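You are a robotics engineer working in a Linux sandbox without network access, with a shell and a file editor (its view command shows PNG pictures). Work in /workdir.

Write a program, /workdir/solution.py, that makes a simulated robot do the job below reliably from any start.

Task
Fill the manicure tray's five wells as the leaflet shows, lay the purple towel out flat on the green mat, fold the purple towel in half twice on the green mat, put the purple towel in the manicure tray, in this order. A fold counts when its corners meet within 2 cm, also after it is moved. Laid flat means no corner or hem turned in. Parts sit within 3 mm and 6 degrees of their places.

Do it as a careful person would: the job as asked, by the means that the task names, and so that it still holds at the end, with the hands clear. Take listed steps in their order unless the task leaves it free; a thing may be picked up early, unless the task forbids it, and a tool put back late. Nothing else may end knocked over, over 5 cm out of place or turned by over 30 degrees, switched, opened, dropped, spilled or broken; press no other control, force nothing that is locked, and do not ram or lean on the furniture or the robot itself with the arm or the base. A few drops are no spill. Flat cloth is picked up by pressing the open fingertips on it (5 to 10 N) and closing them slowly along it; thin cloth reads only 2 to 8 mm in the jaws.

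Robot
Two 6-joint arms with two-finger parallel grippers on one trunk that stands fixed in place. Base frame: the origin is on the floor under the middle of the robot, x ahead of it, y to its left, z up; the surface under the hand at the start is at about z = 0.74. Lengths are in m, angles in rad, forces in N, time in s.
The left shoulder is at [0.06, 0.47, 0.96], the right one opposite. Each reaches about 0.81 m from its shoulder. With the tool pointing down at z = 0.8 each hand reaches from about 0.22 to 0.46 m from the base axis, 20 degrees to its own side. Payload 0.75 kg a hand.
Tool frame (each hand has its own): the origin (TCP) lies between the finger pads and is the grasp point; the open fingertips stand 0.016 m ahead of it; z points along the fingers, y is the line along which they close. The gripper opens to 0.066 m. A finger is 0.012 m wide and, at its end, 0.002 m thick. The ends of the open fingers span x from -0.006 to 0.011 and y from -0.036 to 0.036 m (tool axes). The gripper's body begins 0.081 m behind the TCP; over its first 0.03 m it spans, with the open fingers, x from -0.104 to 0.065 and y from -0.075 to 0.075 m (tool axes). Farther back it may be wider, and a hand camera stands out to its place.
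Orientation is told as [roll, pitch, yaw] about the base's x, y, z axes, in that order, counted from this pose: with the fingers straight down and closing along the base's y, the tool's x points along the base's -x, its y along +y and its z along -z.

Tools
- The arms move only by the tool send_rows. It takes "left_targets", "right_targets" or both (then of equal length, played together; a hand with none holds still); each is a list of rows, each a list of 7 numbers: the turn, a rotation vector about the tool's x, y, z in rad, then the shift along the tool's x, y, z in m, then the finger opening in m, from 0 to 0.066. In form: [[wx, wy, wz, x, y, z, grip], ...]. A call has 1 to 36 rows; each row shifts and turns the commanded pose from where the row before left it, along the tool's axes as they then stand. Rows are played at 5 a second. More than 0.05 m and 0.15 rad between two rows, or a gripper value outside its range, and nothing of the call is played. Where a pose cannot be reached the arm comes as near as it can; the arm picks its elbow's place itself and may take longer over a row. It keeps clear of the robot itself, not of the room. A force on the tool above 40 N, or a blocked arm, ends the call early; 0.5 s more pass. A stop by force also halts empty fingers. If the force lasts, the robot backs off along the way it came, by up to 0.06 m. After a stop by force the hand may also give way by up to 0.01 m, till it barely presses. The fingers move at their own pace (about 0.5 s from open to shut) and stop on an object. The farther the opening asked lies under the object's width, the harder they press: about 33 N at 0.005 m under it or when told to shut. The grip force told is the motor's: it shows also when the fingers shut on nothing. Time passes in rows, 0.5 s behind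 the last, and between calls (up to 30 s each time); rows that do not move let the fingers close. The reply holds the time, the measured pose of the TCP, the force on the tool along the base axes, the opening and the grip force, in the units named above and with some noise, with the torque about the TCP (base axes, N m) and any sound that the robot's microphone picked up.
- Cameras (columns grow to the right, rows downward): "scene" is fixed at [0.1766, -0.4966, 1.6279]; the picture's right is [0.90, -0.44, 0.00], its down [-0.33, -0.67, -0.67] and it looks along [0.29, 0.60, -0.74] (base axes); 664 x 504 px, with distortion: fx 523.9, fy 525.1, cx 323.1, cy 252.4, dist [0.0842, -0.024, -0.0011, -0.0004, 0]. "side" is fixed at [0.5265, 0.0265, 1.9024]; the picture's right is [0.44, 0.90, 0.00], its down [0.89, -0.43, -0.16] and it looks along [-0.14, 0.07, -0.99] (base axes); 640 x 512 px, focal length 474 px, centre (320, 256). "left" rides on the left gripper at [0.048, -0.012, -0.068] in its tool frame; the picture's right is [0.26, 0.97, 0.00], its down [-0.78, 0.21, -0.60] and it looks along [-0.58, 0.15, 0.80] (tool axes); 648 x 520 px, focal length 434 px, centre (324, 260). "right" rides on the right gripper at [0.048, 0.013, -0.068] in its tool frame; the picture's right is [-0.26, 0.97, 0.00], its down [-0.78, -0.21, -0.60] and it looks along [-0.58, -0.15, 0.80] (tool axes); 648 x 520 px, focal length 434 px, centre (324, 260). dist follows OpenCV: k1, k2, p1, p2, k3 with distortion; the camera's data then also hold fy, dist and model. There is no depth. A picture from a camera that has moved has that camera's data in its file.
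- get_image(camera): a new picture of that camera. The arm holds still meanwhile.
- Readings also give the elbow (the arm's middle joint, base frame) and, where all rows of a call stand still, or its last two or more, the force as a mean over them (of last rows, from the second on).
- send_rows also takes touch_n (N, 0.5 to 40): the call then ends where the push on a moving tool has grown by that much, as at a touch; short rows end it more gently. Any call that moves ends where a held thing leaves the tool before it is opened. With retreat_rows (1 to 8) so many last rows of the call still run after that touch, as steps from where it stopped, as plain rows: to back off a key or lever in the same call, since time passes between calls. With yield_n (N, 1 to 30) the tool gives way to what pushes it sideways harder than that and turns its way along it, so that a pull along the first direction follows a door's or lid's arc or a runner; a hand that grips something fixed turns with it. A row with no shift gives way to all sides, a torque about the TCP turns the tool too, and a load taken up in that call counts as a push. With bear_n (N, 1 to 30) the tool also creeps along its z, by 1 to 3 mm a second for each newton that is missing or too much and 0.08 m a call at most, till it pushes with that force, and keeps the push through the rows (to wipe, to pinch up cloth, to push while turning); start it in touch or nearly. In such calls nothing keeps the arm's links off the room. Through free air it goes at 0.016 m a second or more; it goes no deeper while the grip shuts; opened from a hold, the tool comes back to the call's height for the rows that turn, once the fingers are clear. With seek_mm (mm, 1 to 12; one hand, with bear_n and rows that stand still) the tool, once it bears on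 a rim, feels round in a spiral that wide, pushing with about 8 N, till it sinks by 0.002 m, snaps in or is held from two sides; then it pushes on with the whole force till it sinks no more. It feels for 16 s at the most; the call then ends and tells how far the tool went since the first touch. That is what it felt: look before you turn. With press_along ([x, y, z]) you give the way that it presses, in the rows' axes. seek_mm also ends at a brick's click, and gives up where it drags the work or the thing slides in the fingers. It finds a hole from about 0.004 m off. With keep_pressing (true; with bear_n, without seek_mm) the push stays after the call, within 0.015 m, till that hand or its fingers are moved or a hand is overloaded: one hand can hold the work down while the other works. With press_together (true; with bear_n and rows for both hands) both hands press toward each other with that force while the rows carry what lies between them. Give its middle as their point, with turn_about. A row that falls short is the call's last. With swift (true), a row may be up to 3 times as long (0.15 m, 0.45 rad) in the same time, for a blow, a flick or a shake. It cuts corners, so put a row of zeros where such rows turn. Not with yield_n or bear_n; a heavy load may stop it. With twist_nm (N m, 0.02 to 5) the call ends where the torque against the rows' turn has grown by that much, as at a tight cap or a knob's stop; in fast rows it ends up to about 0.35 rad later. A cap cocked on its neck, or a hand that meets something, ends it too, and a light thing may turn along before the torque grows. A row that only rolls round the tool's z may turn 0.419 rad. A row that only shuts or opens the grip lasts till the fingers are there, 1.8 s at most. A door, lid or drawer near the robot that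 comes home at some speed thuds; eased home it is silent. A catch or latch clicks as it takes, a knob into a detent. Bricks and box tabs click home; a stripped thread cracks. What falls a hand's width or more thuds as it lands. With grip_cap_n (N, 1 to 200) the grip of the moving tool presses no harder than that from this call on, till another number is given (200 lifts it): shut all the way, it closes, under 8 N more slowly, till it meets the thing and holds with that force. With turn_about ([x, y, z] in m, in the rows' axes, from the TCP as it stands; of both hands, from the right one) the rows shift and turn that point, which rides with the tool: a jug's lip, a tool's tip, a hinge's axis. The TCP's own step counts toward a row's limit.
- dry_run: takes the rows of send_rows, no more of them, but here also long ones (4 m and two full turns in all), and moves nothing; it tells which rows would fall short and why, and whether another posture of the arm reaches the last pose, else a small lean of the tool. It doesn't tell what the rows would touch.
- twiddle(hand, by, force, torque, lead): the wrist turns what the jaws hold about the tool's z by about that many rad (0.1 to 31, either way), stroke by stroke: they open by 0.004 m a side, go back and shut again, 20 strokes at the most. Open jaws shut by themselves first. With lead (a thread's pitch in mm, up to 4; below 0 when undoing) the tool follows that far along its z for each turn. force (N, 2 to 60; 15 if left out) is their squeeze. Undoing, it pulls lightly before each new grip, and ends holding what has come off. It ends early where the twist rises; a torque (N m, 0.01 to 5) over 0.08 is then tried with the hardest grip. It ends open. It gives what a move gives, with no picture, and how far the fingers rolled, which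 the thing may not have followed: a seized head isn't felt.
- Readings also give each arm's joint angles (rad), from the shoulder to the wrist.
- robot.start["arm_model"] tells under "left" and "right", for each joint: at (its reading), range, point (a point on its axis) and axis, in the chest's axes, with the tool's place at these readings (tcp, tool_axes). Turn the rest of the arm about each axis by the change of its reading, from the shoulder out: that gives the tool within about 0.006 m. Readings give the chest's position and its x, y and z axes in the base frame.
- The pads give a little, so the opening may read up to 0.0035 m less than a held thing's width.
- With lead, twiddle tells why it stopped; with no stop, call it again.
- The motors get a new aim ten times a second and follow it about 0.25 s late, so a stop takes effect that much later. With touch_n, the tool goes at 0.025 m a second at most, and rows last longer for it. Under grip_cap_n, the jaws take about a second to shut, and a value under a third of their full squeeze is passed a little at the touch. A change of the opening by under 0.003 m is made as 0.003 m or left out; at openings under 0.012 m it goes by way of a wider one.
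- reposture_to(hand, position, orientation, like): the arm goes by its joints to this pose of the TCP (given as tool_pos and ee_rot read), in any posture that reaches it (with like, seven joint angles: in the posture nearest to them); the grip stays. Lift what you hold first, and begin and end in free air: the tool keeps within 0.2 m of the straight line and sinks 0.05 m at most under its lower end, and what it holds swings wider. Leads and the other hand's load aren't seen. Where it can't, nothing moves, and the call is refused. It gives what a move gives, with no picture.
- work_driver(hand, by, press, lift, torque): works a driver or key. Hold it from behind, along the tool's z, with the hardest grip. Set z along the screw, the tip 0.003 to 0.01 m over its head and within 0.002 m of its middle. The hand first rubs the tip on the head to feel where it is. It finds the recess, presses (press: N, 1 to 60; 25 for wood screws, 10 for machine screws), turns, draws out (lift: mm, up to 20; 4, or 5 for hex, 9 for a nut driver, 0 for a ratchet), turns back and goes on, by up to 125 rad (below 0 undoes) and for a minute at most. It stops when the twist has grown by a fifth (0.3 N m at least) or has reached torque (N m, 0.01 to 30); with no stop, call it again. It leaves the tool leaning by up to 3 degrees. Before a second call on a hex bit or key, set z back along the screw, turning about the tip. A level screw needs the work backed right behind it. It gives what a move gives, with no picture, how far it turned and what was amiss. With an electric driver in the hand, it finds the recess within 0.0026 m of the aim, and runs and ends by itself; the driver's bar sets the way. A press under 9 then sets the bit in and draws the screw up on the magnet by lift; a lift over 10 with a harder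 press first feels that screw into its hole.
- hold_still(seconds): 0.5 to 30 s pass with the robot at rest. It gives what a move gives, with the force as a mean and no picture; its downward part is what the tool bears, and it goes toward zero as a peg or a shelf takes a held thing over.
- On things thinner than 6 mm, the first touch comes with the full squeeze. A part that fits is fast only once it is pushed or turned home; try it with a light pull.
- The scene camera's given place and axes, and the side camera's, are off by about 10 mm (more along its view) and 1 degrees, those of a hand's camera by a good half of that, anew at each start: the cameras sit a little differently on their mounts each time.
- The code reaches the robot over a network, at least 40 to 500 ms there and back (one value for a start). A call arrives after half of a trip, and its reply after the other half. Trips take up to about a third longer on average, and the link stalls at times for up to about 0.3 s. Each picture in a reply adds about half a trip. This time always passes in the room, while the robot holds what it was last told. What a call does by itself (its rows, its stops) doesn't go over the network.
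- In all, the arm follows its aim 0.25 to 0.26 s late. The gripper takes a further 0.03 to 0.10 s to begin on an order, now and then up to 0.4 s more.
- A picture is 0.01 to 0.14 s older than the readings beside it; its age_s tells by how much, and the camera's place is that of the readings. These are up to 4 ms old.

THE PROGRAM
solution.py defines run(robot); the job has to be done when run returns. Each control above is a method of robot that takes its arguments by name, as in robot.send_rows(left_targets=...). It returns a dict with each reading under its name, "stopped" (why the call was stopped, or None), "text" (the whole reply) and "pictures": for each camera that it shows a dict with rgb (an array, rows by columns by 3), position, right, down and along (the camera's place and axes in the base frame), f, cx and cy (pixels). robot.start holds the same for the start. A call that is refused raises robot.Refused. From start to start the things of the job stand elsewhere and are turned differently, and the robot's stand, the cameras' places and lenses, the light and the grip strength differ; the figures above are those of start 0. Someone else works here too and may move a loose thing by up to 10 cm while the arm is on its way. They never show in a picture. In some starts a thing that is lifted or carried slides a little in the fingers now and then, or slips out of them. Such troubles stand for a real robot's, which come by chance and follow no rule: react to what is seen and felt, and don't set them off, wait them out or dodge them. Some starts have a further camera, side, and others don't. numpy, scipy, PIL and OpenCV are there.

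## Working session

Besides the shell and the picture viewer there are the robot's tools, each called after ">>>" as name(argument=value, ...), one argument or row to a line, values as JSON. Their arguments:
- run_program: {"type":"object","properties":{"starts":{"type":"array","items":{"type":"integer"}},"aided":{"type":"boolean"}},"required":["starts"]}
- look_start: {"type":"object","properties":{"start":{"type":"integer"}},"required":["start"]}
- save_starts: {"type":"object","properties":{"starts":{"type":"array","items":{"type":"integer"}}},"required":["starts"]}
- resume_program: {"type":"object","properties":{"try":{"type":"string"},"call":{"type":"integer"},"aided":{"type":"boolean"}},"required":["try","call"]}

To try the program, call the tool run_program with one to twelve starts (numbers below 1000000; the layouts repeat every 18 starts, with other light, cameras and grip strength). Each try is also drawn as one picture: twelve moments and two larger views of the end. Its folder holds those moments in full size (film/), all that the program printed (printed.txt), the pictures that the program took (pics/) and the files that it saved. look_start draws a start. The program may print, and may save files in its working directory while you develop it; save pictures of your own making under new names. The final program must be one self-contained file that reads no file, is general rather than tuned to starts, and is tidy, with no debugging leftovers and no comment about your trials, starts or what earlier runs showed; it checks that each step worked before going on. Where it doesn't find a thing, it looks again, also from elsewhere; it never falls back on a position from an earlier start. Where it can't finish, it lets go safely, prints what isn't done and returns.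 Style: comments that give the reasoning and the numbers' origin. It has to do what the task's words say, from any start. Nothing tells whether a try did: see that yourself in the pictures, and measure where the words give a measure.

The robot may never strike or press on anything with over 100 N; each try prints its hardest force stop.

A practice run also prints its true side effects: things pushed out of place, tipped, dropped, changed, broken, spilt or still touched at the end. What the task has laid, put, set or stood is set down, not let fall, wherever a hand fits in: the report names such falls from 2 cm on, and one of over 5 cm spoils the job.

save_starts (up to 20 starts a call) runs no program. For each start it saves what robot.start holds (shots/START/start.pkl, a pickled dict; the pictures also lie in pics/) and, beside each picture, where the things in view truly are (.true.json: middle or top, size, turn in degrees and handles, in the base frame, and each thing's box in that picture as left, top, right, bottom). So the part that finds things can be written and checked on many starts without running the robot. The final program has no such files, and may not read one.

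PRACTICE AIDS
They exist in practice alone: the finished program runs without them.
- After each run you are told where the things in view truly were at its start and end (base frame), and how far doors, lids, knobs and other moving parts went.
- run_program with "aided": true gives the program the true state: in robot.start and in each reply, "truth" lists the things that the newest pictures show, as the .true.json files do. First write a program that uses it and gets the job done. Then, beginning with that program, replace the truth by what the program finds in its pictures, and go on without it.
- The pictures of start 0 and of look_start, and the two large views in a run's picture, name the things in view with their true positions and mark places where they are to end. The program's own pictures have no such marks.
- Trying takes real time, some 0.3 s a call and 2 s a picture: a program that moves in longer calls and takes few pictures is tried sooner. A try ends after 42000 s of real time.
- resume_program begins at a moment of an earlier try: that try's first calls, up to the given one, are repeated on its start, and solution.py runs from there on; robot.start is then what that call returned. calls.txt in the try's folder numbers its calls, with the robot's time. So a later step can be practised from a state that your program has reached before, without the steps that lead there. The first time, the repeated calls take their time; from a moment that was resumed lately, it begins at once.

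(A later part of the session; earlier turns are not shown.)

```bash
cd /workdir && cat src/e_parts.py
```

```text
# ======================================================================================
# The five parts, and finding them in pictures
# ======================================================================================

TRAY_TOP = LANDMARKS["tray"][2]
COMPARTMENT = ((-0.130, -0.12), (0.068, 0.12))   # for the towel, in the tray's frame
TRAY_FLOOR = 0.006                               # of that compartment
WELL_X, WELL_FLOOR = 0.1027, 0.008               # the row of wells


def circle(count):
    return towards((np.arange(count) + 0.5) * 2 * np.pi / count).T


class Part:
    """A part as a stack of convex pieces. Its frame stands in its foot, x pointing at the label."""

    def __init__(self, name, paint, well_y, profiles, grip_z, painted=-1, square=False, label=None):
        """All lengths in mm. `profiles` holds (height, radius) rows for each piece, top piece first;
        `painted` tells which piece has the paint; `label` is (from z, to z, half its angle)."""
        self.name, self.paint, self.square = name, paint, square
        self.profiles = [np.array(profile) / 1000 for profile in profiles]
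        ring = 0.88 * np.sign(circle(16)) + 0.12 * circle(16) if square else circle(32)   # rounded corners
        self.solids = [np.vstack([at_height(ring * r, z) for z, r in profile]) for profile in self.profiles]
        self.skin = np.vstack([at_height(ring[::len(ring) // 8] * r, z) for profile in self.profiles
                               for a, b in zip(profile, profile[1:]) for z, r in np.linspace(a, b, 3)])
        self.height, self.radius = np.vstack(self.profiles).max(axis=0)
        self.grip_z = grip_z / 1000
        self.grip_width = self.width_at(self.grip_z - TIP)   # the fingertips meet the widest place
        self.label = label and (label[0] / 1000, label[1] / 1000, label[2])
        # The leaflet shows the labels facing the towel's compartment.
        self.well = Pose([WELL_X, well_y / 1000, WELL_FLOOR], turn_z(np.pi))
        heights, radii = self.profiles[painted].T
        radius, (low, high) = radii.max(), heights[radii == radii.max()]
        self.middle = UP * (low + high) / 2
        self.within = at_height(circle(12)[np.arange(12) * 5 % 12] * 0.6 * radius,
                                self.middle[2] + np.linspace(-0.42, 0.42, 12) * (high - low))
        # From straight above, the paint shows only in a ring round the cap.
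        self.swatches = np.vstack([self.within, at_height(circle(6) * 0.88 * radius, high)])

    def width_at(self, z):
        return 2 * np.interp(z, *np.vstack(self.profiles[::-1]).T)

    def distance(self, points):
        radial = np.abs(points[:, :2]).max(axis=1) if self.square else norm(points[:, :2])
        flat = np.c_[radial, points[:, 2]]
        return np.min([box_distance(flat, (-1, profile[0, 0]), profile.max(axis=0)[::-1])
                       for profile in self.profiles], axis=0)


# In the order of the leaflet's steps, each with the well that the leaflet gives it.
# The shapes are measured in close-up pictures.
REMOVER = ([(82, 10.5), (98, 10.5), (99, 9.7)], [(0, 17), (1, 17.8), (72, 17.8), (82, 10.5)])
JAR = ([(39.9, 17.9), (40, 17.9)], [(0, 22.1), (24, 22.6), (38, 22.6), (39.9, 20.8)])
POLISH = ([(37, 7.9), (69, 6.4), (70, 5.7)], [(0, 13.5), (1, 14.4), (29, 14.4), (37, 8)])
PARTS = (Part("remover bottle", "blue", 99.8, REMOVER, 66, label=(28, 60, 1.31)),
         Part("nail buffer", "orange", 49.3, ([(0, 12.2), (89.8, 12.2)],), 74, square=True),
         Part("cream jar", "mint", -3.2, JAR, 38, painted=0),
         Part("red polish", "red", -56.2, POLISH, 59, label=(14.5, 26, 0.80)),
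         Part("pink polish", "pink", -103.2, POLISH, 59, label=(14.5, 26, 0.80)))


def turn_wells_forward(views, place):
    """Of the four ways round that the nearly square tray may lie, the one whose wells show.

    An empty well is darker than the wood round it, and a filled one is not wood at all.
    """
    inside, outside = (np.vstack([part.well.p[:2] + circle(12) * (part.radius + beyond) for part in PARTS])
                       for beyond in (-0.003, 0.006))
    shifts = Grid((-0.02, -0.02), (0.021, 0.021), 0.003).xy.reshape(-1, 1, 2)
    best = (-np.inf, None)
    for yaw in place[2] + np.arange(4) * np.pi / 2:
        score = 0
        for view in views:
            wood = np.where(view.paint("wood") & ~view.hidden, np.log(view.value + 0.02), np.nan)
            pixels = [view.project(at_height(spots @ turn_z(yaw)[:2, :2].T + place[:2] + shifts, TABLE_Z + TRAY_TOP))
                      for spots in (outside, inside)]
            step = np.nan_to_num(sample(wood, pixels[0]) - sample(wood, pixels[1])) * view.shows(pixels[0])
            score = score + np.clip(step, -0.3, 0.3).sum(axis=1)
        if score.max() > best[0]:
            best = (score.max(), np.r_[place[:2] + shifts[score.argmax(), 0], wrap(yaw)])
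    return best[1]


def rim(view, part, pose):
    """Points (in the part's frame) round its pieces' outlines in a view, with their outward normals."""
    points, normals, in_front = [], [], []
    for corners in part.solids:
        pixels = view.project(pose.outer(corners))
        ring = cv2.convexHull(pixels.astype(np.float32), returnPoints=False)[:, 0]
        ring = np.r_[ring, ring[0]]
        sides = np.diff(pixels[ring], axis=0)
        run = np.r_[0, np.cumsum(norm(sides))]
        count = 96 // len(part.solids)
        along = np.interp((np.arange(count) + 0.5) * run[-1] / count, run, np.arange(len(run)))
        i = np.minimum(along.astype(int), len(sides) - 1)
        spots = corners[ring[i]] + (along - i)[:, None] * (corners[ring[i + 1]] - corners[ring[i]])
        seen = view.project(pose.outer(spots))
        sunk = np.all(np.abs(view.tray.inner(pose.outer(spots))) < LANDMARKS["tray"] * [0.5, 0.5, 1], axis=1)
        keep = view.shows(seen, 6) & ~(sunk & upright(pose))
        for cover in in_front:
            keep &= hull_gap(seen, cover) > 1
        points.append(spots[keep])
        normals.append(-left_of(unit(sides[i]))[keep])
        in_front.append(pixels)
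    return np.vstack(points), np.vstack(normals)


def edge_strength(view, pixels, normals):
    """How clearly (0 to 1) the colour changes across each pixel along its normal."""
    before, after = (sample(view.rgb, pixels + sign * normals) + 0.04 for sign in (-1, 1))
    bright = [colour.sum(axis=-1, keepdims=True) for colour in (before, after)]
    # Tint counts for more than brightness, which shadows change too.
    step = np.hypot(8 * norm(after / bright[1] - before / bright[0]), np.log(bright[1] / bright[0])[..., 0])
    return step / (step + 0.25) * view.shows(pixels)


TRIAL_STEPS = np.random.default_rng(0).normal(size=(3000, 8)) * np.linspace(0, 1.5, 3000)[:, None] ** 0.5


def fit_outline(views, part, guess, modes):
    """The pose near `guess` at which a part's outline lies on edges in the views.

    Each row of `modes` is a twist by which the guess may well be off. Also returns the share
    of the outline that found an edge.
    """
    modes = np.asarray(modes, float)
    off, support, ticks = np.zeros(len(modes)), 0.0, np.arange(-30, 31)
    # Rounds of random search, each narrower, settle which edges are meant; least squares finish.
    for breadth in (1.0, 0.4, 0.15, 0, 0):
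        pose = guess.nudged(off @ modes)
        rates, strengths, noises = [], [], []
        for view in views:
            points, normals = rim(view, part, pose)
            pixels = view.project(pose.outer(points))
            moved = [view.project(pose.nudged(0.01 * mode).outer(points)) - pixels for mode in modes]
            rate = (np.array(moved) * normals).sum(axis=-1).T / 0.01
            noise = np.hypot(0.5, 0.0004 / view.pixel_size(pose.p))   # pixels; includes the camera's play
            tick = np.maximum(0.08 * breadth * norm(rate), 0.12 * noise)
            where = pixels[:, None] + (tick[:, None] * ticks)[..., None] * normals[:, None]
            strengths.append(edge_strength(view, where, (np.maximum(tick, max(noise, 1))[:, None] * normals)[:, None]))
            rates.append(rate / tick[:, None])
            noises.append(noise / tick)
        if sum(map(len, rates)) < 12:
            return guess, 0.0
        rates, strengths, noises = np.vstack(rates), np.vstack(strengths), np.concatenate(noises)
        rows = np.arange(len(rates))
        if breadth:
            trials = TRIAL_STEPS[:, :len(modes)] * breadth
            reached = np.clip(np.round(trials @ rates.T).astype(int), ticks[0], ticks[-1]) - ticks[0]
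            scores = ndimage.gaussian_filter1d(strengths, 1.5, axis=1)[rows, reached].sum(axis=1)
            off = off + trials[np.argmax(scores - 0.5 * ((off + trials) ** 2).sum(axis=1))]
            continue
        peaks = strengths == ndimage.maximum_filter1d(strengths, 13, axis=1)
        nearest = np.argmax(peaks * strengths / (1 + (ticks / (2 * noises[:, None])) ** 2), axis=1)
        errors, clear = ticks[nearest] / noises, strengths[rows, nearest]
        slopes = rates / noises[:, None]
        weighted = slopes.T * (0.3 * clear / (1 + (errors / 2) ** 2) ** 2)
        off = off + np.linalg.solve(weighted @ slopes + np.eye(len(off)), weighted @ errors - off)
        support = np.mean((np.abs(errors) < 2.2) & (clear > 0.17))
    return guess.nudged(off @ modes), float(support)


def loose_modes(shift, spin=0.0, tilt=0.0):
    """Modes for fit_outline of a thing that rests on the table."""
    modes = np.diag([tilt, tilt, spin, shift, shift, 0.001 + 0.02 * tilt])
    return modes[modes.any(axis=1)]


def painted_share(views, masks, points, fewest=2):
    """For each point, the share of the views showing it (`fewest` at least) in which it has the paint."""
    votes = seen = 0
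    for view, mask in zip(views, masks):
        pixels = view.project(points)
        shown = view.shows(pixels)
        votes, seen = votes + shown * sample(mask.view(np.uint8), pixels), seen + shown
    return votes / np.maximum(seen, fewest)


def best_views(views, point, count):
    """The nearest views that show a point."""
    showing = [view for view in views if view.shows(view.project([point]), 15)[0]]
    return sorted(showing, key=lambda view: view.pixel_size(point))[:count]


def upright(pose):
    return pose.R[2, 2] > 0.97


def fit_part(views, part, guesses, modes):
    """The best fit from several guesses, and its credit: how well (0 to 1) edges and paint bear it out."""
    pose, support = max((fit_outline(views, part, guess, modes) for guess in guesses), key=lambda fit: fit[1])
    views = [view for view in views if view.shows(view.project(pose.outer(part.swatches))).any()]
    if not views:
        return pose, support
    share = painted_share(views, [view.paint(part.paint) for view in views], pose.outer(part.swatches), 1)
    # A label, a cap or a glint may take up much of the paint, so the best spots count.
    return pose, support * min(1.0, np.sort(share)[-3:].mean() / 0.45)


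def fit_resting(views, part, guess, shift):
    """Fit a part that stands or lies within about `shift` of a guess, turned any way."""
    if not upright(guess):
        return fit_part(views, part, [guess], loose_modes(shift, 0.15, 0.1))
    spins = np.arange(5) * np.pi / 10 if part.square else [0.0]
    return fit_part(views, part, [Pose(guess.p, guess.R @ turn_z(spin)) for spin in spins],
                    loose_modes(shift, 0.12 * part.square))


def lying_postures(part):
    """The part on its side at the origin, pointing in each of 16 directions."""
    axes = [turn_z(yaw) @ turn([0, np.pi / 2, 0]) for yaw in np.arange(16) * np.pi / 8]
    return [Pose(UP * part.radius - R @ part.middle, R) for R in axes]


def search_part(views, part, spots):
    """The likeliest pose of a part that stands or lies on one of the spots, and its credit."""
    masks = [cv2.medianBlur(view.paint(part.paint).view(np.uint8), 3) > 0 for view in views]
    round_about = at_height(circle(8) * (1.5 * part.radius + 0.006), 0.0)
    best = (0.0, None)
    for kinds in ([Pose(np.zeros(3), np.eye(3))], lying_postures(part)):
        lift = kinds[0].outer(part.middle)
        share = painted_share(views, masks, spots + lift)
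        likely = spots[np.argsort(-share)[:1500]]
        # A wide patch of the same colour is something else.
        spill = painted_share(views, masks, likely[:, None] + lift + round_about).mean(axis=1)
        scores = np.array([painted_share(views, masks, likely[:, None] + posture.outer(part.within)).mean(axis=1)
                           for posture in kinds]) - 0.6 * spill
        for _ in range(3 if len(kinds) == 1 else 4):
            kind, spot = np.unravel_index(scores.argmax(), scores.shape)
            if scores[kind, spot] < 0.1:
                break
            alike = np.abs(wrap(np.arange(len(kinds)) - kind, len(kinds))) < 6
            scores[np.ix_(alike, norm(likely - likely[spot]) < 0.03)] = 0
            guess = kinds[kind].shifted(likely[spot])
            pose, credit = fit_resting(best_views(views, guess.outer(part.middle), 4), part, guess, 0.004)
            credit *= 1.0 if upright(guess) else 0.9   # likelier to be standing than to have fallen over
            if credit > best[0]:
                best = (credit, pose)
        if best[0] > 0.65:
            break
    return best[1], best[0]


def read_label(views, part, pose):
    """By how much a standing bottle's label is turned from its frame's x, and how sure that is (rad)."""
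    low, high, half = part.label
    ring = circle(240)
    angles = heading(ring.T)
    votes = np.zeros(len(ring))
    # Three rows on the label, and one each just below and above it, where the paint runs all round.
    heights = np.r_[low + np.array([0.1, 0.5, 0.9]) * (high - low), high + 0.002, low - 0.003]
    if np.all(np.abs(views[0].tray.inner(pose.p)) < LANDMARKS["tray"] * [0.5, 0.5, 0.7]):
        heights = heights[:-1]   # a well hides the lowest row
    for view in best_views(views, pose.outer(part.middle), 6):
        own, support = fit_outline([view], part, pose, loose_modes(0.001))
        pixels = view.project(own.outer([at_height(ring * part.radius, z) for z in heights]))
        facing = ring @ unit(own.inner(view.pose.p) - UP * high)[:2]
        # At a grazing angle the gloss makes the paint look as pale as the label.
        clear = (facing > 0.33) & view.shows(pixels).all(axis=0) & (support > 0.45)
        clear &= sample(view.paint(part.paint).view(np.uint8), pixels[3:]).min(axis=0) > 0.5
        sat = sample(view.sat, pixels)
        paleness = 1 - sat[:3].mean(axis=0) / (0.6 * sat[3:].mean(axis=0) + 1e-3)
        votes += clear * np.clip(2 * paleness, -1, 1) * (facing * 0.001 / view.pixel_size(pose.p)) ** 2
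    scores = (np.abs(wrap(angles[:, None] - angles)) < half) @ votes
    plausible = scores > scores.max() - 0.5
    middle = heading(ring[plausible].mean(axis=0))
    return middle, np.abs(wrap(angles[plausible] - middle)).max()
```

```bash
cd /workdir && cat src/g_filling.py
```

```text
# ======================================================================================
# Step 1: filling the wells
# ======================================================================================

# The grasps that are weighed: from which side of the part the hand comes, and how far it leans
# from the part's axis. The strong leans reach far wells and stand a fallen part up again; those
# beyond 1 rad only serve to move one as it lies.
BEARINGS = np.arange(24) * np.pi / 12
LEANS = np.array([0.0, 0.2, 0.4, 0.55, 0.7, 0.82, -0.2, -0.4, -0.55, -0.7, -0.82, -0.97, -1.25, -1.57, 1.57, 1.9, 2.2])
PAD = np.array([FINGER_MIDDLE, 0.0, 0.008])   # the point of the tool that goes on the part's axis
APPROACH = 0.065                              # the last stretch to a grasp runs along the fingers
SET_DOWN = 0.004                              # a command this much too deep presses with 2 to 3 N
PART_GRIP = 22                                # N; firm, and yet kind to thin plastic and foam
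# Where to aim, try after try, in mm outward from the arm and to its left. A part that misses its
# well is pushed outward by the yielding arm, so the first try is a little on the near side.
AIMS = np.array([(-0.5, 0), (-2, 0), (1, 0), (-0.7, 1.5), (-0.7, -1.5), (-3.3, 0), (-0.5, 0)]) / 1000
SURE = 0.5                                    # credit above which a fit is believed; empty ground gets under 0.4


def grasp_on(part, bearing, lean):
    """A tool pose in the part's frame."""
    R = tool_axes(bearing, lean, bearing)
    return Pose(UP * (part.grip_z - PAD[2]) - R @ PAD, R)


def fit_held(views, part, tool, holds, looseness):
    """Fit a part in the jaws. It is taken to sit as in the first of the holds, unless another pose fits clearly better."""
    def fit(held, swung, slide, swing):
        x, y, z = tool.R.T
        pivot = tool.R @ (held.p - PAD)
        guess = (tool @ held).nudged(np.r_[swung * y, np.cross(swung * y, pivot)])
        # It slides and swings in the plane of the jaws, and little otherwise.
        modes = [np.r_[0, 0, 0, shift] for shift in (slide * x, 0.001 * y, slide * z)]
        modes += [swing * np.r_[axis, np.cross(axis, pivot)] for axis in (0.4 * x, y, 0.4 * z)]
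        if not part.square:   # a turn about its own axis does not show
            modes = [mode - np.r_[guess.R[:, 2] * (mode[:3] @ guess.R[:, 2]), 0, 0, 0] for mode in modes]
        return fit_part(views, part, [guess], modes)

    pose, credit = fit(holds[0], 0.0, 0.0015 * looseness, 0.02 * looseness)
    others = [fit(holds[0], 0.0, 0.004, 0.08)]
    if max(credit, others[0][1]) < 0.75:   # a true fit mostly gets more
        others += [fit(held, swung, 0.003, 0.1) for held in holds for swung in (0, -0.2, 0.2, -0.4, 0.4)]
    merits = [other_credit - credit - 0.04 - 6 * norm(other.p - pose.p) for other, other_credit in others]
    return others[np.argmax(merits)] if max(merits) > 0 else (pose, credit)


class Filling:
    """Brings the five parts into their wells, by way of the mat where one grasp will not do."""

    def __init__(self, bench):
        self.bench, self.rig = bench, bench.rig
        self.label_known = set()

    def well(self, part):
        return self.bench.tray @ part.well

    def run(self):
        self.find_parts(self.bench.survey(), PARTS)
        waiting = list(PARTS)
        while waiting:
            part = self.next_of(waiting)
            self.seat(part)
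            waiting.remove(part)

    def next_of(self, waiting):
        """The next part in the leaflet's order, unless it would bar the hand's way to another one's well."""
        places, ease = self.bench.places, {}
        for part in waiting:
            self.bench.places = {**places, part: self.well(part)}
            ease[part] = min([max(self.ratings(side, other, self.well(other)).max() for side in SHOULDER)
                              for other in waiting if other is not part], default=np.inf)
            self.bench.places = places
            if ease[part] > 0.5:
                break
        return max(ease, key=ease.get)

    def seat(self, part):
        """Move a part, in as many goes as it takes, until it is seen in its well."""
        for _ in range(16):
            try:
                if self.bench.loads:   # still in the hand after a setback: set it down for a new grip
                    self.put(next(iter(self.bench.loads)), part, direct=False)
                if self.seated(part, self.locate(part)):
                    return
                self.put(self.pick(part), part)
            except Setback as setback:
                print(f"{part.name}: {setback}")
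                self.recover()
        raise Failure(f"the {part.name} could not be put in its well")

    def seated(self, part, pose):
        # A part that is down in its well is held within 1 mm by it; one on the brim stands 14 mm
        # higher or leans. The bounds lie in between, with room for the error of the fit.
        off = self.well(part).inv() @ pose
        askew = part in self.label_known and abs(heading(off.R[:, 0])) > 0.08   # 6 degrees less the error of reading
        return norm(off.p[:2]) < 0.004 and off.p[2] < 0.006 and off.R[2, 2] > np.cos(0.1) and not askew

    def recover(self):
        for side in SHOULDER:
            if side in self.bench.loads and not self.holds(side):
                part, held = self.bench.loads.pop(side)
                self.bench.places[part] = Pose(self.bench.ground((self.rig.tool(side) @ held).p), np.eye(3))
                self.label_known.discard(part)
            if side in self.bench.loads:
                self.bench.loads[side] = (self.bench.loads[side][0], self.possible_holds(side)[0])
            rise = 0.025 if side in self.bench.loads else max(0.0, TRAVEL_Z - self.rig.aim[side].p[2])
            self.rig.move(side, self.rig.aim[side].shifted(UP * rise), 0.02)
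            self.rig.refresh_command(side)
            if side not in self.bench.loads:
                self.rig.set_jaws({side: [OPEN]})

    def put_down(self):
        """Set whatever is still in a hand down on the mat, just as it hangs."""
        for side, (part, held) in list(self.bench.loads.items()):
            aim, spot = self.rig.aim[side], self.bench.mat.outer([-0.12, -0.18 * MIRROR[side], MAT_Z - TABLE_Z])
            tool = Pose(spot, turn_z(heading(outward(side, spot)) - heading(outward(side, aim.p))) @ aim.R)
            tool = tool.shifted(UP * (MAT_Z - (tool @ held).outer(part.skin)[:, 2].min()))
            self.bench.travel({side: tool.shifted(UP * 0.04)})
            self.rig.move(side, tool, 0.004)
            self.release(side, tool @ held)

    def holds(self, side):
        return self.rig.width(side) > 0.006

    def possible_holds(self, side):
        """The held part's poses in the tool's frame, slid down ever farther, that agree with the jaws' opening."""
        part, held = self.bench.loads[side]
        tips = np.arange(min(held.inner(PAD)[2], part.height) + PAD[2] - TIP, part.height, 0.006)
        misfit = np.abs(part.width_at(tips) - self.rig.width(side))
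        return [held.ahead(tips[0] - tip) for tip in tips[misfit < misfit.min() + 0.005]]

    # ---- finding ----

    def find_parts(self, views, parts):
        self.bench.find_heap(views)
        spots = self.bench.ground(Grid(*WORK_AREA, 0.005).xy.reshape(-1, 2))
        local = self.bench.mat.inner(spots)
        spots = spots[(local[:, 0] > TABLE_FRONT - 0.02) & (local[:, 1] < WALL_Y) & (local[:, 1] > OTHER_KIT[1][1])]
        for part in parts:
            well = self.well(part)
            pose, credit = fit_part(best_views(views, well.outer(part.middle), 4), part, [well], loose_modes(0.001))
            if credit < 0.7:
                pose, credit = max((pose, credit), search_part(views, part, spots), key=lambda fit: fit[1])
            self.bench.places.pop(part, None)
            self.label_known.discard(part)
            if credit > 0.35:
                self.bench.places[part] = pose

    def nearer_arm(self, point):
        return min(SHOULDER, key=lambda side: norm(point - SHOULDER[side]))

    def close_view(self, point, offsets, distance=0.2):
        """A picture of a point from near by, turned from the arm's own direction by one of the offsets."""
        side = self.nearer_arm(point)
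        for farther in (0.0, 0.04, 0.09, 0.16):
            for offset in offsets:
                tool = self.bench.viewpoint(side, point, heading(outward(side, point)) + offset, distance + farther,
                                            lean=0.35 * np.cos(offset))
                if tool:
                    self.make_way(side, tool)
                    self.bench.travel({side: tool}, self.bench.low_height(side, tool), rest=1)
                    return [self.rig.look(side)]
        return []

    def make_way(self, side, tool):
        other = OTHER[side]
        if self.bench.apart(side, tool) < 0.15 or MIRROR[other] * self.rig.aim[other].p[1] > -0.2:
            self.bench.travel({other: self.bench.hub(other)})

    def locate(self, part):
        """The part's pose from close up. If it is not where it was, the whole bench is searched."""
        for search in range(3):
            if search or part not in self.bench.places:
                self.find_parts(self.bench.sweep(), PARTS if search < 2 else [part])
            guess = self.bench.places.get(part)
            if guess is None:
                continue
            middle = guess.outer(UP * part.height / 2)
            views = self.close_view(middle, (0.8, 0.4, 0.0)) + self.close_view(middle, (-0.8, -0.4, 1.4))
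            if not self.bench.register(views) and not search:
                continue
            pose, credit = fit_resting(views, part, guess, 0.003)
            cocked = [pose.nudged(np.r_[0.3 * axis, 0, 0.004 * left_of(axis), 0.006]) for axis in circle(6)]
            tilted, tilted_credit = fit_part(views, part, [pose] + cocked * int(credit < 0.75), loose_modes(0.003, 0.1, 0.15))
            if tilted_credit > credit + 0.15 and tilted.R[2, 2] < np.cos(0.08):
                pose, credit = tilted, tilted_credit
            if credit > SURE:
                if part.label and upright(pose):
                    pose = self.turn_to_label(views, part, pose)
                self.bench.places[part] = pose
                return pose
        raise Setback("it is nowhere to be seen")

    def turn_to_label(self, views, part, pose):
        """The pose with its x axis on the label; looks from more sides until an edge of that shows."""
        middle = pose.outer(UP * part.height / 2)
        angle, doubt = read_label(views, part, pose)
        for offsets in ((2.3, 2.0, 1.7), (-2.3, -2.0, -1.7)):
            if doubt < 0.06:
                break
            views = views + self.close_view(middle, offsets)
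            angle, doubt = read_label(views, part, pose)
        if doubt < 0.06 or part not in self.label_known:
            pose = Pose(pose.p, pose.R @ turn_z(angle))
        if doubt < 0.06:
            self.label_known.add(part)
        return pose

    # ---- planning ----

    def rate(self, side, part, pose, grasp):
        """How good a grasp is with the part at a pose; minus infinity if it cannot be had."""
        tool = pose @ grasp
        before = tool.ahead(-APPROACH)
        if abs(tool.R[2, 1]) > 0.2 or tool.R[2, 2] > -0.5:   # jaws must close level, and come from above
            return -np.inf
        if not all(reachable(side, stop, 0.02) for stop in (tool, before, tool.shifted(UP * 0.08))):
            return -np.inf
        if not self.bench.allows(side, tool):
            return -np.inf
        stops = (tool, tool.ahead(-0.02), tool.shifted(UP * 0.025), before)
        body = self.bench.gap(np.vstack([arm_points(side, stop) for stop in stops[::3]]), [part])
        jaws = self.bench.gap(np.vstack([stop.outer(jaw_points(part.grip_width + 0.01)) for stop in stops]),
                              [part, "tray"], ground=False)
        squeeze = max(0.004 - body, 0.001 - jaws, 0.0)   # the shapes are drawn a few millimetres too large
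        if squeeze > 0.005:
            return -np.inf
        q = joints_for(side, tool)
        lean = np.arccos(-tool.R[2, 2].clip(-1, 1))
        return (min(body / 0.02, 1) + 1.5 * min(jaws / 0.012, 1) - 0.6 * lean ** 2 - 0.03 * q[5] ** 2 - 0.1 * q[3] ** 2
                + 0.3 * reachable(side, tool, 0.045) - 3 * max(0.4 - q[4], 0.0) - 400 * squeeze)

    def ratings(self, side, part, pose):
        """`rate` for all bearings (rows) and leans (columns)."""
        table = np.full((len(BEARINGS), len(LEANS)), -np.inf)
        if norm(pose.p - SHOULDER[side]) < 0.8:
            for i in range(0, len(BEARINGS), len(BEARINGS) // 4 if part.square else 1):
                table[i] = [self.rate(side, part, pose, grasp_on(part, BEARINGS[i], lean)) for lean in LEANS]
        return table

    def stages(self, part):
        """Free spots on the mat, where both arms reach, for setting a part down in between."""
        mat = self.bench.mat
        spots = [at_height(xy, MAT_Z) for xy in Grid((0.34, -0.04), (0.52, 0.21), 0.04).xy.reshape(-1, 2)]
        spots = [spot for spot in spots if np.all(np.abs(mat.inner(spot))[:2] < LANDMARKS["mat"][:2] / 2 - 0.035)]
        spots.sort(key=lambda spot: norm(spot[:2] - [0.38, 0.1])
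                   - 4 * min(0.07, self.bench.gap(spot + 0.03 * at_height(circle(8), 1), [part], ground=False)))
        return [Pose(spot, np.eye(3)) for spot in spots[:1] + spots[2:8:5]]

    def plan(self, part, now, direct=True):
        """Given each arm's ratings of the grasps as things are: (side, index of the grasp, where to put it)."""
        def best_move(tables, pose, there, spins):
            """The best (worth, side, index, goal) with the part turned at `pose` by one of the spins."""
            moves = [(-np.inf,)]
            for side in tables:
                for spin in spins:
                    total = tables[side] + np.roll(there[side], -spin, axis=0)
                    moves.append((total.max(), side, np.unravel_index(total.argmax(), total.shape),
                                  Pose(pose.p, pose.R @ turn_z(BEARINGS[spin]))))
            return max(moves, key=lambda move: move[0])

        count = len(BEARINGS)
        well = self.well(part)
        at_well = {side: self.ratings(side, part, well) for side in SHOULDER}
        easiest = max(table.max() for table in at_well.values())
        if easiest == -np.inf:
            raise Failure(f"no hand gets to the well of the {part.name}")
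        alike = range(0, count, count if part.label else count // 4 if part.square else 1)
        best = best_move(now, well, at_well, alike if direct else ())
        for stage in self.stages(part):
            if best[0] > max(table.max() for table in now.values()) + easiest - 1.0:
                break
            at_stage = {side: self.ratings(side, part, stage) for side in SHOULDER}
            for spin in range(count):
                first = best_move(now, stage, at_stage, [spin])
                onward = best_move({side: np.roll(at_stage[side], -spin, axis=0) for side in SHOULDER},
                                   well, at_well, alike)[0]
                # A stage adds two ratings of 2.8 at best, and the handling counts against it. One
                # from which the well is not to be had yet is still better than none.
                best = max(best, (first[0] + max(onward, -10) - 6.3, *first[1:]), key=lambda move: move[0])
        if best[0] < -50:   # it lies so that it cannot be stood up, and has to be laid another way round first
            for stage in self.stages(part)[:2]:
                at_stage = {side: self.ratings(side, part, stage) for side in SHOULDER}
                for posture in lying_postures(part)[::2]:
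                    there = {side: self.ratings(side, part, stage @ posture) for side in SHOULDER}
                    first = best_move(now, stage @ posture, there, range(count))
                    onward = best_move(there, stage, at_stage, range(count))[0]
                    best = max(best, (first[0] + onward, *first[1:]), key=lambda move: move[0])
        if best[0] == -np.inf:
            raise Setback("no way to take hold of it was found")
        return best[1:]

    def opening_at(self, part, tool):
        """The widest opening that leaves the fingers clear of the neighbours."""
        for opening in np.linspace(OPEN, part.grip_width + 0.008, 7):
            jaws = np.vstack([tool.ahead(-back).outer(jaw_points(opening)) for back in (0, 0.015, 0.03)])
            if self.bench.gap(jaws, [part, "tray"], ground=False) > min(0.008, (opening - part.grip_width) / 2):
                break
        return opening

    # ---- handling ----

    def pick(self, part):
        bench, rig = self.bench, self.rig
        pose = bench.places[part]
        side, (i, j), _ = self.plan(part, {side: self.ratings(side, part, pose) for side in SHOULDER})
        tool = pose @ grasp_on(part, BEARINGS[i], LEANS[j])
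        start = tool.ahead(-APPROACH - max(0.0, part.height - part.grip_z - 0.01)).shifted(UP * 0.015)
        self.make_way(side, tool)
        bench.travel({side: start}, bench.low_height(side, start))
        # Someone may have moved the part meanwhile, so look before and after going down round it.
        rig.creep({side: start.blend(tool, 0.3)}, [1.0])
        self.expect(side, part, pose)
        rig.set_jaws({side: [self.opening_at(part, tool)]})
        rig.creep({side: tool}, [0.45, 0.8, 1.0])
        self.expect(side, part, pose)
        rig.set_jaws({side: [0.0]}, grip_cap_n=PART_GRIP)
        # The jaws centre the part between them and square it up.
        held = rig.tool(side).inv() @ bench.places.pop(part)
        bench.loads[side] = (part, held.shifted([0, -held.outer(UP * part.grip_z)[1], 0]))
        if not self.holds(side):
            raise Setback("the jaws closed on nothing")
        rig.trim[side][5] = max(rig.trim[side][5], 0.0) + 0.008   # friction now works the other way
        rig.move(side, tool.shifted(UP * 0.03), 0.015)
        return side

    def expect(self, side, part, pose):
        seen, support = fit_outline([self.rig.look(side)], part, pose, loose_modes(0.002, 0.03))
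        if support < 0.45 or norm(seen.p - pose.p) > 0.006:
            raise Setback("it is no longer where it was")

    def watch_post(self, side, tool, point):
        """Where the other hand sees a held part from, as nearly across the holding hand's view as it can."""
        other = OTHER[side]
        bearing = heading(outward(other, point))
        for distance in np.arange(0.24, 0.8, 0.04):
            post = self.bench.viewpoint(other, point, bearing, distance, lean=0.4, other=tool)
            if post:
                return post
        return self.bench.hub(other, bearing)

    def measure_hold(self, side, looseness=1.0):
        """See with both hand cameras how the part sits in the jaws. Returns its pose."""
        if not self.holds(side):
            raise Setback("it slipped out of the fingers")
        part, holds = self.bench.loads[side][0], self.possible_holds(side)
        views = [self.rig.look(camera) for camera in SHOULDER]
        if not self.bench.register(views) and norm(self.rig.aim[side].p - self.bench.tray.p) < 0.25:
            self.rig.move(side, self.rig.aim[side].shifted(UP * 0.03))
            self.find_parts(self.bench.sweep(), [other for other in PARTS if other is not part])
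            raise Setback("the tray is no longer where it was")
        tool = self.rig.tool(side)
        pose, credit = fit_held(views, part, tool, holds, looseness)
        if credit > 0.4:
            self.bench.loads[side] = (part, tool.inv() @ pose)
        return tool @ self.bench.loads[side][1]

    def put(self, side, part, direct=True):
        """Carry the held part to its well, or to a stage on the way, and set it down there."""
        bench = self.bench
        held = bench.loads[side][1]
        likeness = np.array([[np.trace(grasp_on(part, bearing, lean).R @ held.R) for lean in LEANS]
                             for bearing in BEARINGS])
        goal = self.plan(part, {side: 1000 * (likeness - likeness.max())}, direct)[2]
        in_tray = bench.tray.inv() @ goal
        in_well = norm(in_tray.p - part.well.p) < 1e-3
        start = self.holding_at(side, goal, 0.09)
        self.make_way(side, start)
        bench.travel({side: start}, bench.low_height(side, start), step=0.025)
        bench.travel({OTHER[side]: self.watch_post(side, self.holding_at(side, goal, 0.035), goal.p + UP * 0.05)})
        if in_well:
            pose = self.insert(side, in_tray)
        else:
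            self.rig.creep({side: self.holding_at(side, goal, 0.03)}, [0.6, 1.0])
            self.measure_hold(side)
            self.rig.creep({side: self.holding_at(side, goal, 0.012)}, [1.0])
            self.rig.move(side, self.holding_at(side, goal, -SET_DOWN), 0.004, rest=1)
            pose = self.rig.tool(side) @ bench.loads[side][1]
        self.release(side, Pose(at_height(pose.p, goal.p[2]), turn_z(heading(pose.R[:, 0])) if upright(goal) else pose.R))

    def holding_at(self, side, goal, height):
        """The tool pose that has the held part this high above a goal."""
        return goal.shifted(UP * height) @ self.bench.loads[side][1].inv()

    def insert(self, side, in_tray):
        """Lower the held part into its well; where it hangs on the brim, rise and aim a little aside."""
        rig = self.rig

        def above(height):
            goal = self.bench.tray @ in_tray
            aside = turn_z(heading(outward(side, goal.p))) @ at_height(aim, 0.0)
            tool = self.holding_at(side, goal.shifted(aside), 0.0)
            if not attainable(side, rig.cal.reading_for(side, tool)) or self.bench.gap(arm_points(side, tool)) < -0.004:
                raise Setback("it has shifted in the fingers")
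            return tool.shifted(UP * height)

        for aim in AIMS:
            rig.move(side, above(0.085), 0.015)
            # Stages are long and the last trim is gentle, since a joint that turns back lags anew.
            rig.creep({side: above(0.05)}, [0.55, 1.0])
            self.measure_hold(side)
            rig.move(side, above(0.032), 0.015)
            rig.retrim(side, 0.6)
            self.measure_hold(side, 0.4)
            rig.move(side, above(0.006), 0.004, rest=1)
            if rig.miss(side)[5] < -0.003:   # a few small circles and twists work it off the chamfer
                ring = [above(0.005).nudged(0.003 * np.array([0, 0, 20 * x * y, x, y, 0])) for x, y in circle(12)]
                rig.follow({side: ring + [above(0.005)]}, 0.002, rest=1)
            rig.move(side, above(-SET_DOWN), 0.004, rest=1)
            if rig.miss(side)[5] > -SET_DOWN - 0.007:
                pose = self.measure_hold(side)
                if norm(self.bench.tray.inner(pose.p) - in_tray.p) < 0.008 and upright(pose):
                    return pose
        raise Setback("it did not go down into its well")

    def release(self, side, pose):
        part, _ = self.bench.loads.pop(side)
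        self.bench.places[part] = pose
        tool = self.rig.aim[side]
        self.rig.set_jaws({side: [part.grip_width + 0.004, self.opening_at(part, tool)]})
        self.rig.trim[side][5] += 0.008
        self.rig.move(side, tool.ahead(-APPROACH - max(0.0, part.height - part.grip_z - 0.01)), 0.012)
        self.rig.move(side, self.rig.aim[side].shifted(UP * 0.03), grips={side: OPEN})
```

```bash
cd /workdir && grep -B12 -A8 "upper arm on something" runs/066_start39/notes.txt | grep -v "##" | cut -c1-230 | head -40; echo; grep -B12 -A4 "passed its limit" runs/066_start42/notes.txt | cut -c1-250 | head -24; echo; grep -B12 -A3 "out of reach$" runs/066_start40/notes.txt | cut -c1-220; echo; grep -B16 -A2 "##.*held thing" runs/065_start17/notes.txt | cut -c1-220
```

```text
[412 809s v132] footprint 0.1169 388,245:95 683,-137:102 675,247:106 400,-149:107 | 680,256,8 688,-132,14 397,-145,6 387,252,6 open 1.0 top 14
[415 816s v134] footprint 0.1169 388,245:99 683,-137:102 675,247:106 394,-145:107 | 680,256,8 688,-132,14 397,-145,6 387,252,6 open 1.0 top 14
[415 816s v134] flat? True [ 393.4 -151.9] [ 687.5 -142. ] [683.5 250. ] [386.  249.5] [5.4 5.5 7.3 4.4]
[415 816s v134] RESULT hand -1
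[415 816s v134] quad [ 393.4 -151.9] [ 687.5 -142. ] [683.5 250. ] [386.  249.5]
[415 816s v134] CKPT fold_lengthwise
[422 830s v134]    down r w35.3 nip[ 543 -122    6] miss[ -4  -4 -13] l w36.0 nip[540 228   6] miss[ -3   2 -12] 
[423 837s v134]    shut r w7.9 nip[ 544 -121    6] miss[ -4  -5 -13] l w7.6 nip[541 226   6] miss[ -5   4 -12] 
[424 839s v134]    up r w4.0 nip[ 532 -127   32] miss[ 6  0 15] l w4.0 nip[531 230  34] miss[ 4  0 13] 
[425 844s v134]    hung l w4.0 nip[295 255 177] miss[-2  1  1] r w4.0 nip[290 -98 173] miss[3 1 5] 
[427 852s v134]    open l w22.0 nip[534 253  27] miss[-1  4 -3] r w22.0 nip[527 -95  18] miss[ 6 -2  5] 
[432 861s v136] footprint 0.0575 545,-109:86 410,277:98 543,267:104 404,-115:108 | 416,286,6 407,-110,6 405,-112,11 409,282,12 open 0.5 top 32
[433 865s v136] !! send_rows stopped in row 8 (left hand): the arm was blocked (upper arm on something outside); the commanded pose is now the measured one {'the left upper arm leant on something, up to 23 N': '', 'stopped in row 
[434 866s v136] !! send_rows None {'the left upper arm leant on something, up to 10 N': ''}
[434 866s v136]    open l w65.9 nip[239 321 262] miss[ 0  0 -1] r w65.9 nip[ 504 -128  342] miss[0 0 0] 
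[435 869s v136] !! send_rows None {'the left upper arm leant on something, up to 8 N': ''}
[444 885s v138] footprint 0.0579 545,277:91 545,-101:94 412,281:98 404,-115:98 | 416,286,6 407,-110,6 405,-112,11 409,282,12 open 0.5 top 32
[447 892s v140] footprint 0.0573 545,-101:94 543,275:95 412,281:96 404,-113:100 | 416,286,6 407,-110,6 405,-112,11 409,282,12 open 0.5 top 32
[447 892s v140] flat? False [ 402.5 -115.5] [ 544.1 -109.9] [546.3 274.7] [410.1 282.6] [2.7 5.  2.5 2.4]
[447 892s v140] CKPT open_out
[455 911s v140]    down r w51.5 nip[ 414 -101    6] miss[ 0 -1 -9] 

[236 406s v90] expect [0.99] miss [-4.8  4.3 11.   1.  -0.8 -1.1]
[241 410s v91] expect [0.99] miss [-10.7  -4.2  -3.5   1.3  -2.9   1.9]
[243 415s v91] plan left lean 0.2 [635.  359.7 748. ]
[250 427s v93] hold [0.99] w 14.1 [ 9.1 -1.7 55. ] miss [ 2.4  4.   7.8 -0.5  1.7 -0.7] err [-0.3 -0.5  0. ] yaw 0 tilt 2/2
[253 429s v95] hold [0.98] w 14.1 [ 9.2 -1.6 54.3] miss [  6.  -12.4  -5.8   3.   -1.6   2.4] err [-0.6 -0.9  0.2] yaw 1 tilt 1/1
[257 433s v97] hold [0.93] w 14.1 [10.  -1.7 53.8] miss [ 2.4  0.4 -4.6 -2.3 -0.3 -4. ] err [-0.6 -0.4  0.3] yaw -0 tilt 1/2
[257 433s v97] release miss [ 2.4  0.4 -4.6 -2.3 -0.3 -4. ] tray [542.  470.4 -88.1]
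[269 464s v101] locate pink polish [635.8 359.  747.5] [0.98] err [ 0.3 -0.2 -0.5] yaw -0 tilt 0/0
[272 466s v103]    open l w65.9 nip[648 385 123] miss[ 1  4 19] r w65.9 nip[ 330 -368  252] miss[-3 -3  2] 
[278 478s v105] footprint 0.0329 488,-232:65 596,-461:90 667,-333:95 629,-205:100 542,-457:102 472,-304:109 | 488,-229,3 509,-387,3 622,-448,3 633,-204,3 open 0.29 top 69
[278 478s v105] flat? False [ 513.5 -455.6] [ 693.  -443.6] [ 631.8 -200.3] [ 478.1 -217.6] [12.9 72.3  5.3 17.6]
[278 478s v105] CKPT open_out
[285 495s v105] !! send_rows stopped in row 2 (right hand): the force on the tool passed its limit at 40 N (the readings are from after the stop); the commanded pose is now the measured one {'stopped in row 2 (right hand)': 'the force on the tool pas
[285 495s v105] ## towel: the move was stopped: stopped in row 2 (right hand): the force on the tool passed its limit at 40 N (the readings are from after the stop); the commanded pose is now the measured one
[286 496s v105]    open l w65.9 nip[329 370 251] miss[-2  1  3] r w65.9 nip[ 624 -221    5] miss[-2  1 -1] 
[294 510s v107] footprint 0.0330 490,-230:65 669,-331:92 596,-461:93 631,-204:101 544,-457:106 473,-304:115 | 488,-229,3 509,-387,3 622,-448,3 633,-203,3 open 0.29 top 69
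[294 510s v107] flat? False [ 514.9 -455.7] [ 695.7 -442.1] [ 632.8 -199.6] [ 478.7 -217.6] [12.1 74.4  5.2 17.3]
[294 510s v107] CKPT open_out

[535 1006s v161] corners -2,0,8 4,-2,5 24,39,10 9,7,22
[535 1006s v161] RESULT      measured 46.9
[535 1006s v161] ## towel: its corners do not meet
[536 1009s v161]    open l w65.9 nip[330 371 254] miss[-3  0  0] r w66.0 nip[359 -92  90] miss[-2 -2 -6] 
[542 1021s v163] footprint 0.0308 362,-53:99 495,147:100 356,151:106 489,-45:119 511,0:135 | 365,-58,6 379,-24,38 371,-49,27 360,-56,11 open 0.27 top 40
[542 1021s v163] flat? False [360.  -55.6] [496.2 -48.3] [496.  151.7] [350.4 154. ] [3.  6.2 3.1 5.9]
[542 1021s v163] CKPT open_out
[550 1037s v163]    down l w51.2 nip[489 135  11] miss[ -5   3 -16] 
[551 1041s v163]    shut l w8.5 nip[480 120  14] miss[-14   1 -18] 
[552 1043s v163]    up l w8.2 nip[462 127  35] miss[ 2 -5 15] 
[560 1053s v167] hang left L 0.245 nip [433.9  26.2 530.6] 473,44,292 456,-2,359 468,14,345 469,38,296 open 0.11 top 543
[565 1067s v169] footprint 0.0516 917,534:17 466,305:37 422,-24:97 550,62:104 577,98:110 356,149:129 394,240:138 | 432,-19,8 421,18,32 439,7,24 423,-28,6 open 0.17 top 155
[565 1067s v169] ## towel: that part of the towel is out of reach
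[566 1069s v169]    open r w66.0 nip[318 -65 140] miss[ 0 -1 -5] 
[571 1082s v169]    open l w24.8 nip[470  33  46] miss[-2 -3 -3] 
[576 1093s v171] footprint 0.0258 575,16:104 362,2:104 476,-63:107 404,115:112 555,81:128 | 442,35,6 460,-1,7 485,16,12 460,31,6 open 0.24 top 53

[320 542s v114] CKPT spread
[328 556s v114]    down l w39.0 nip[521 272  -3] miss[-1  0 -2] r w37.7 nip[330 -17   4] miss[ -2  -3 -10] 
[329 559s v114]    shut l w3.8 nip[516 260  -4] miss[-2 -6 -2] r w4.7 nip[345 -10   5] miss[  2  -7 -11] 
[330 561s v114]    up l w3.7 nip[508 259  32] miss[ 6 -5 15] r w2.4 nip[343 -21  35] miss[ 4  3 12] 
[332 567s v114]    stretched l w3.8 nip[230 237 332] miss[ 0 -2  1] r w2.4 nip[ 229 -109  332] miss[1 0 2] 
[333 574s v114]    draped l w3.8 nip[585 236  24] miss[ 2 -1 -1] r w2.4 nip[ 585 -105   25] miss[ 3 -4 -2] 
[334 575s v114]    open l w21.8 nip[587 237  24] miss[ 0 -2 -1] r w20.4 nip[ 585 -104   26] miss[ 2 -5 -3] 
[340 589s v116] footprint 0.0994 587,-121:89 318,-89:98 382,303:101 597,265:105 | 584,-123,33 539,264,12 377,302,6 311,-92,7 open 0.85 top 33
[344 598s v118] footprint 0.0991 587,-121:89 380,301:98 316,-85:100 597,265:105 | 584,-123,33 539,264,12 377,302,6 311,-92,7 open 0.85 top 33
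[344 598s v118] flat? False [314.8 -91.1] [ 588.  -123.4] [601.  269.6] [378.1 303.7] [4.7 2.2 4.8 2.7]
[344 598s v118] free_hem ({'left': array([383.6, 291. , 758.2]), 'right': array([324.2, -77.3, 758.2])}, (np.float64(0.36900236599065944), 0.0))
[344 598s v118] CKPT spread
[354 615s v118]    down l w38.8 nip[387 293  -2] miss[-1  0  0] r w38.5 nip[328 -76   4] miss[-2 -4 -9] 
[355 619s v118]    shut l w2.9 nip[395 280  -3] miss[ 2 -4  2] r w4.2 nip[342 -64   5] miss[ 0 -5 -9] 
[356 620s v118]    up l w2.4 nip[393 282  40] miss[ 4 -5  7] r w4.2 nip[338 -71  37] miss[ 3  1 11] 
[357 622s v118] !! send_rows stopped in row 4 (left hand): the held thing left the tool; the commanded pose is now the measured one {'stopped in row 4 (left hand)': 'the held thing left the tool; the commanded pose is no
[357 622s v118] ## towel: the move was stopped: stopped in row 4 (left hand): the held thing left the tool; the commanded pose is now the measured one
[358 623s v118]    open l w18.0 nip[389 259 124] miss[-1  1  0] 
[365 640s v118]    open r w21.7 nip[426  29  47] miss[-3  1 -4] 
```

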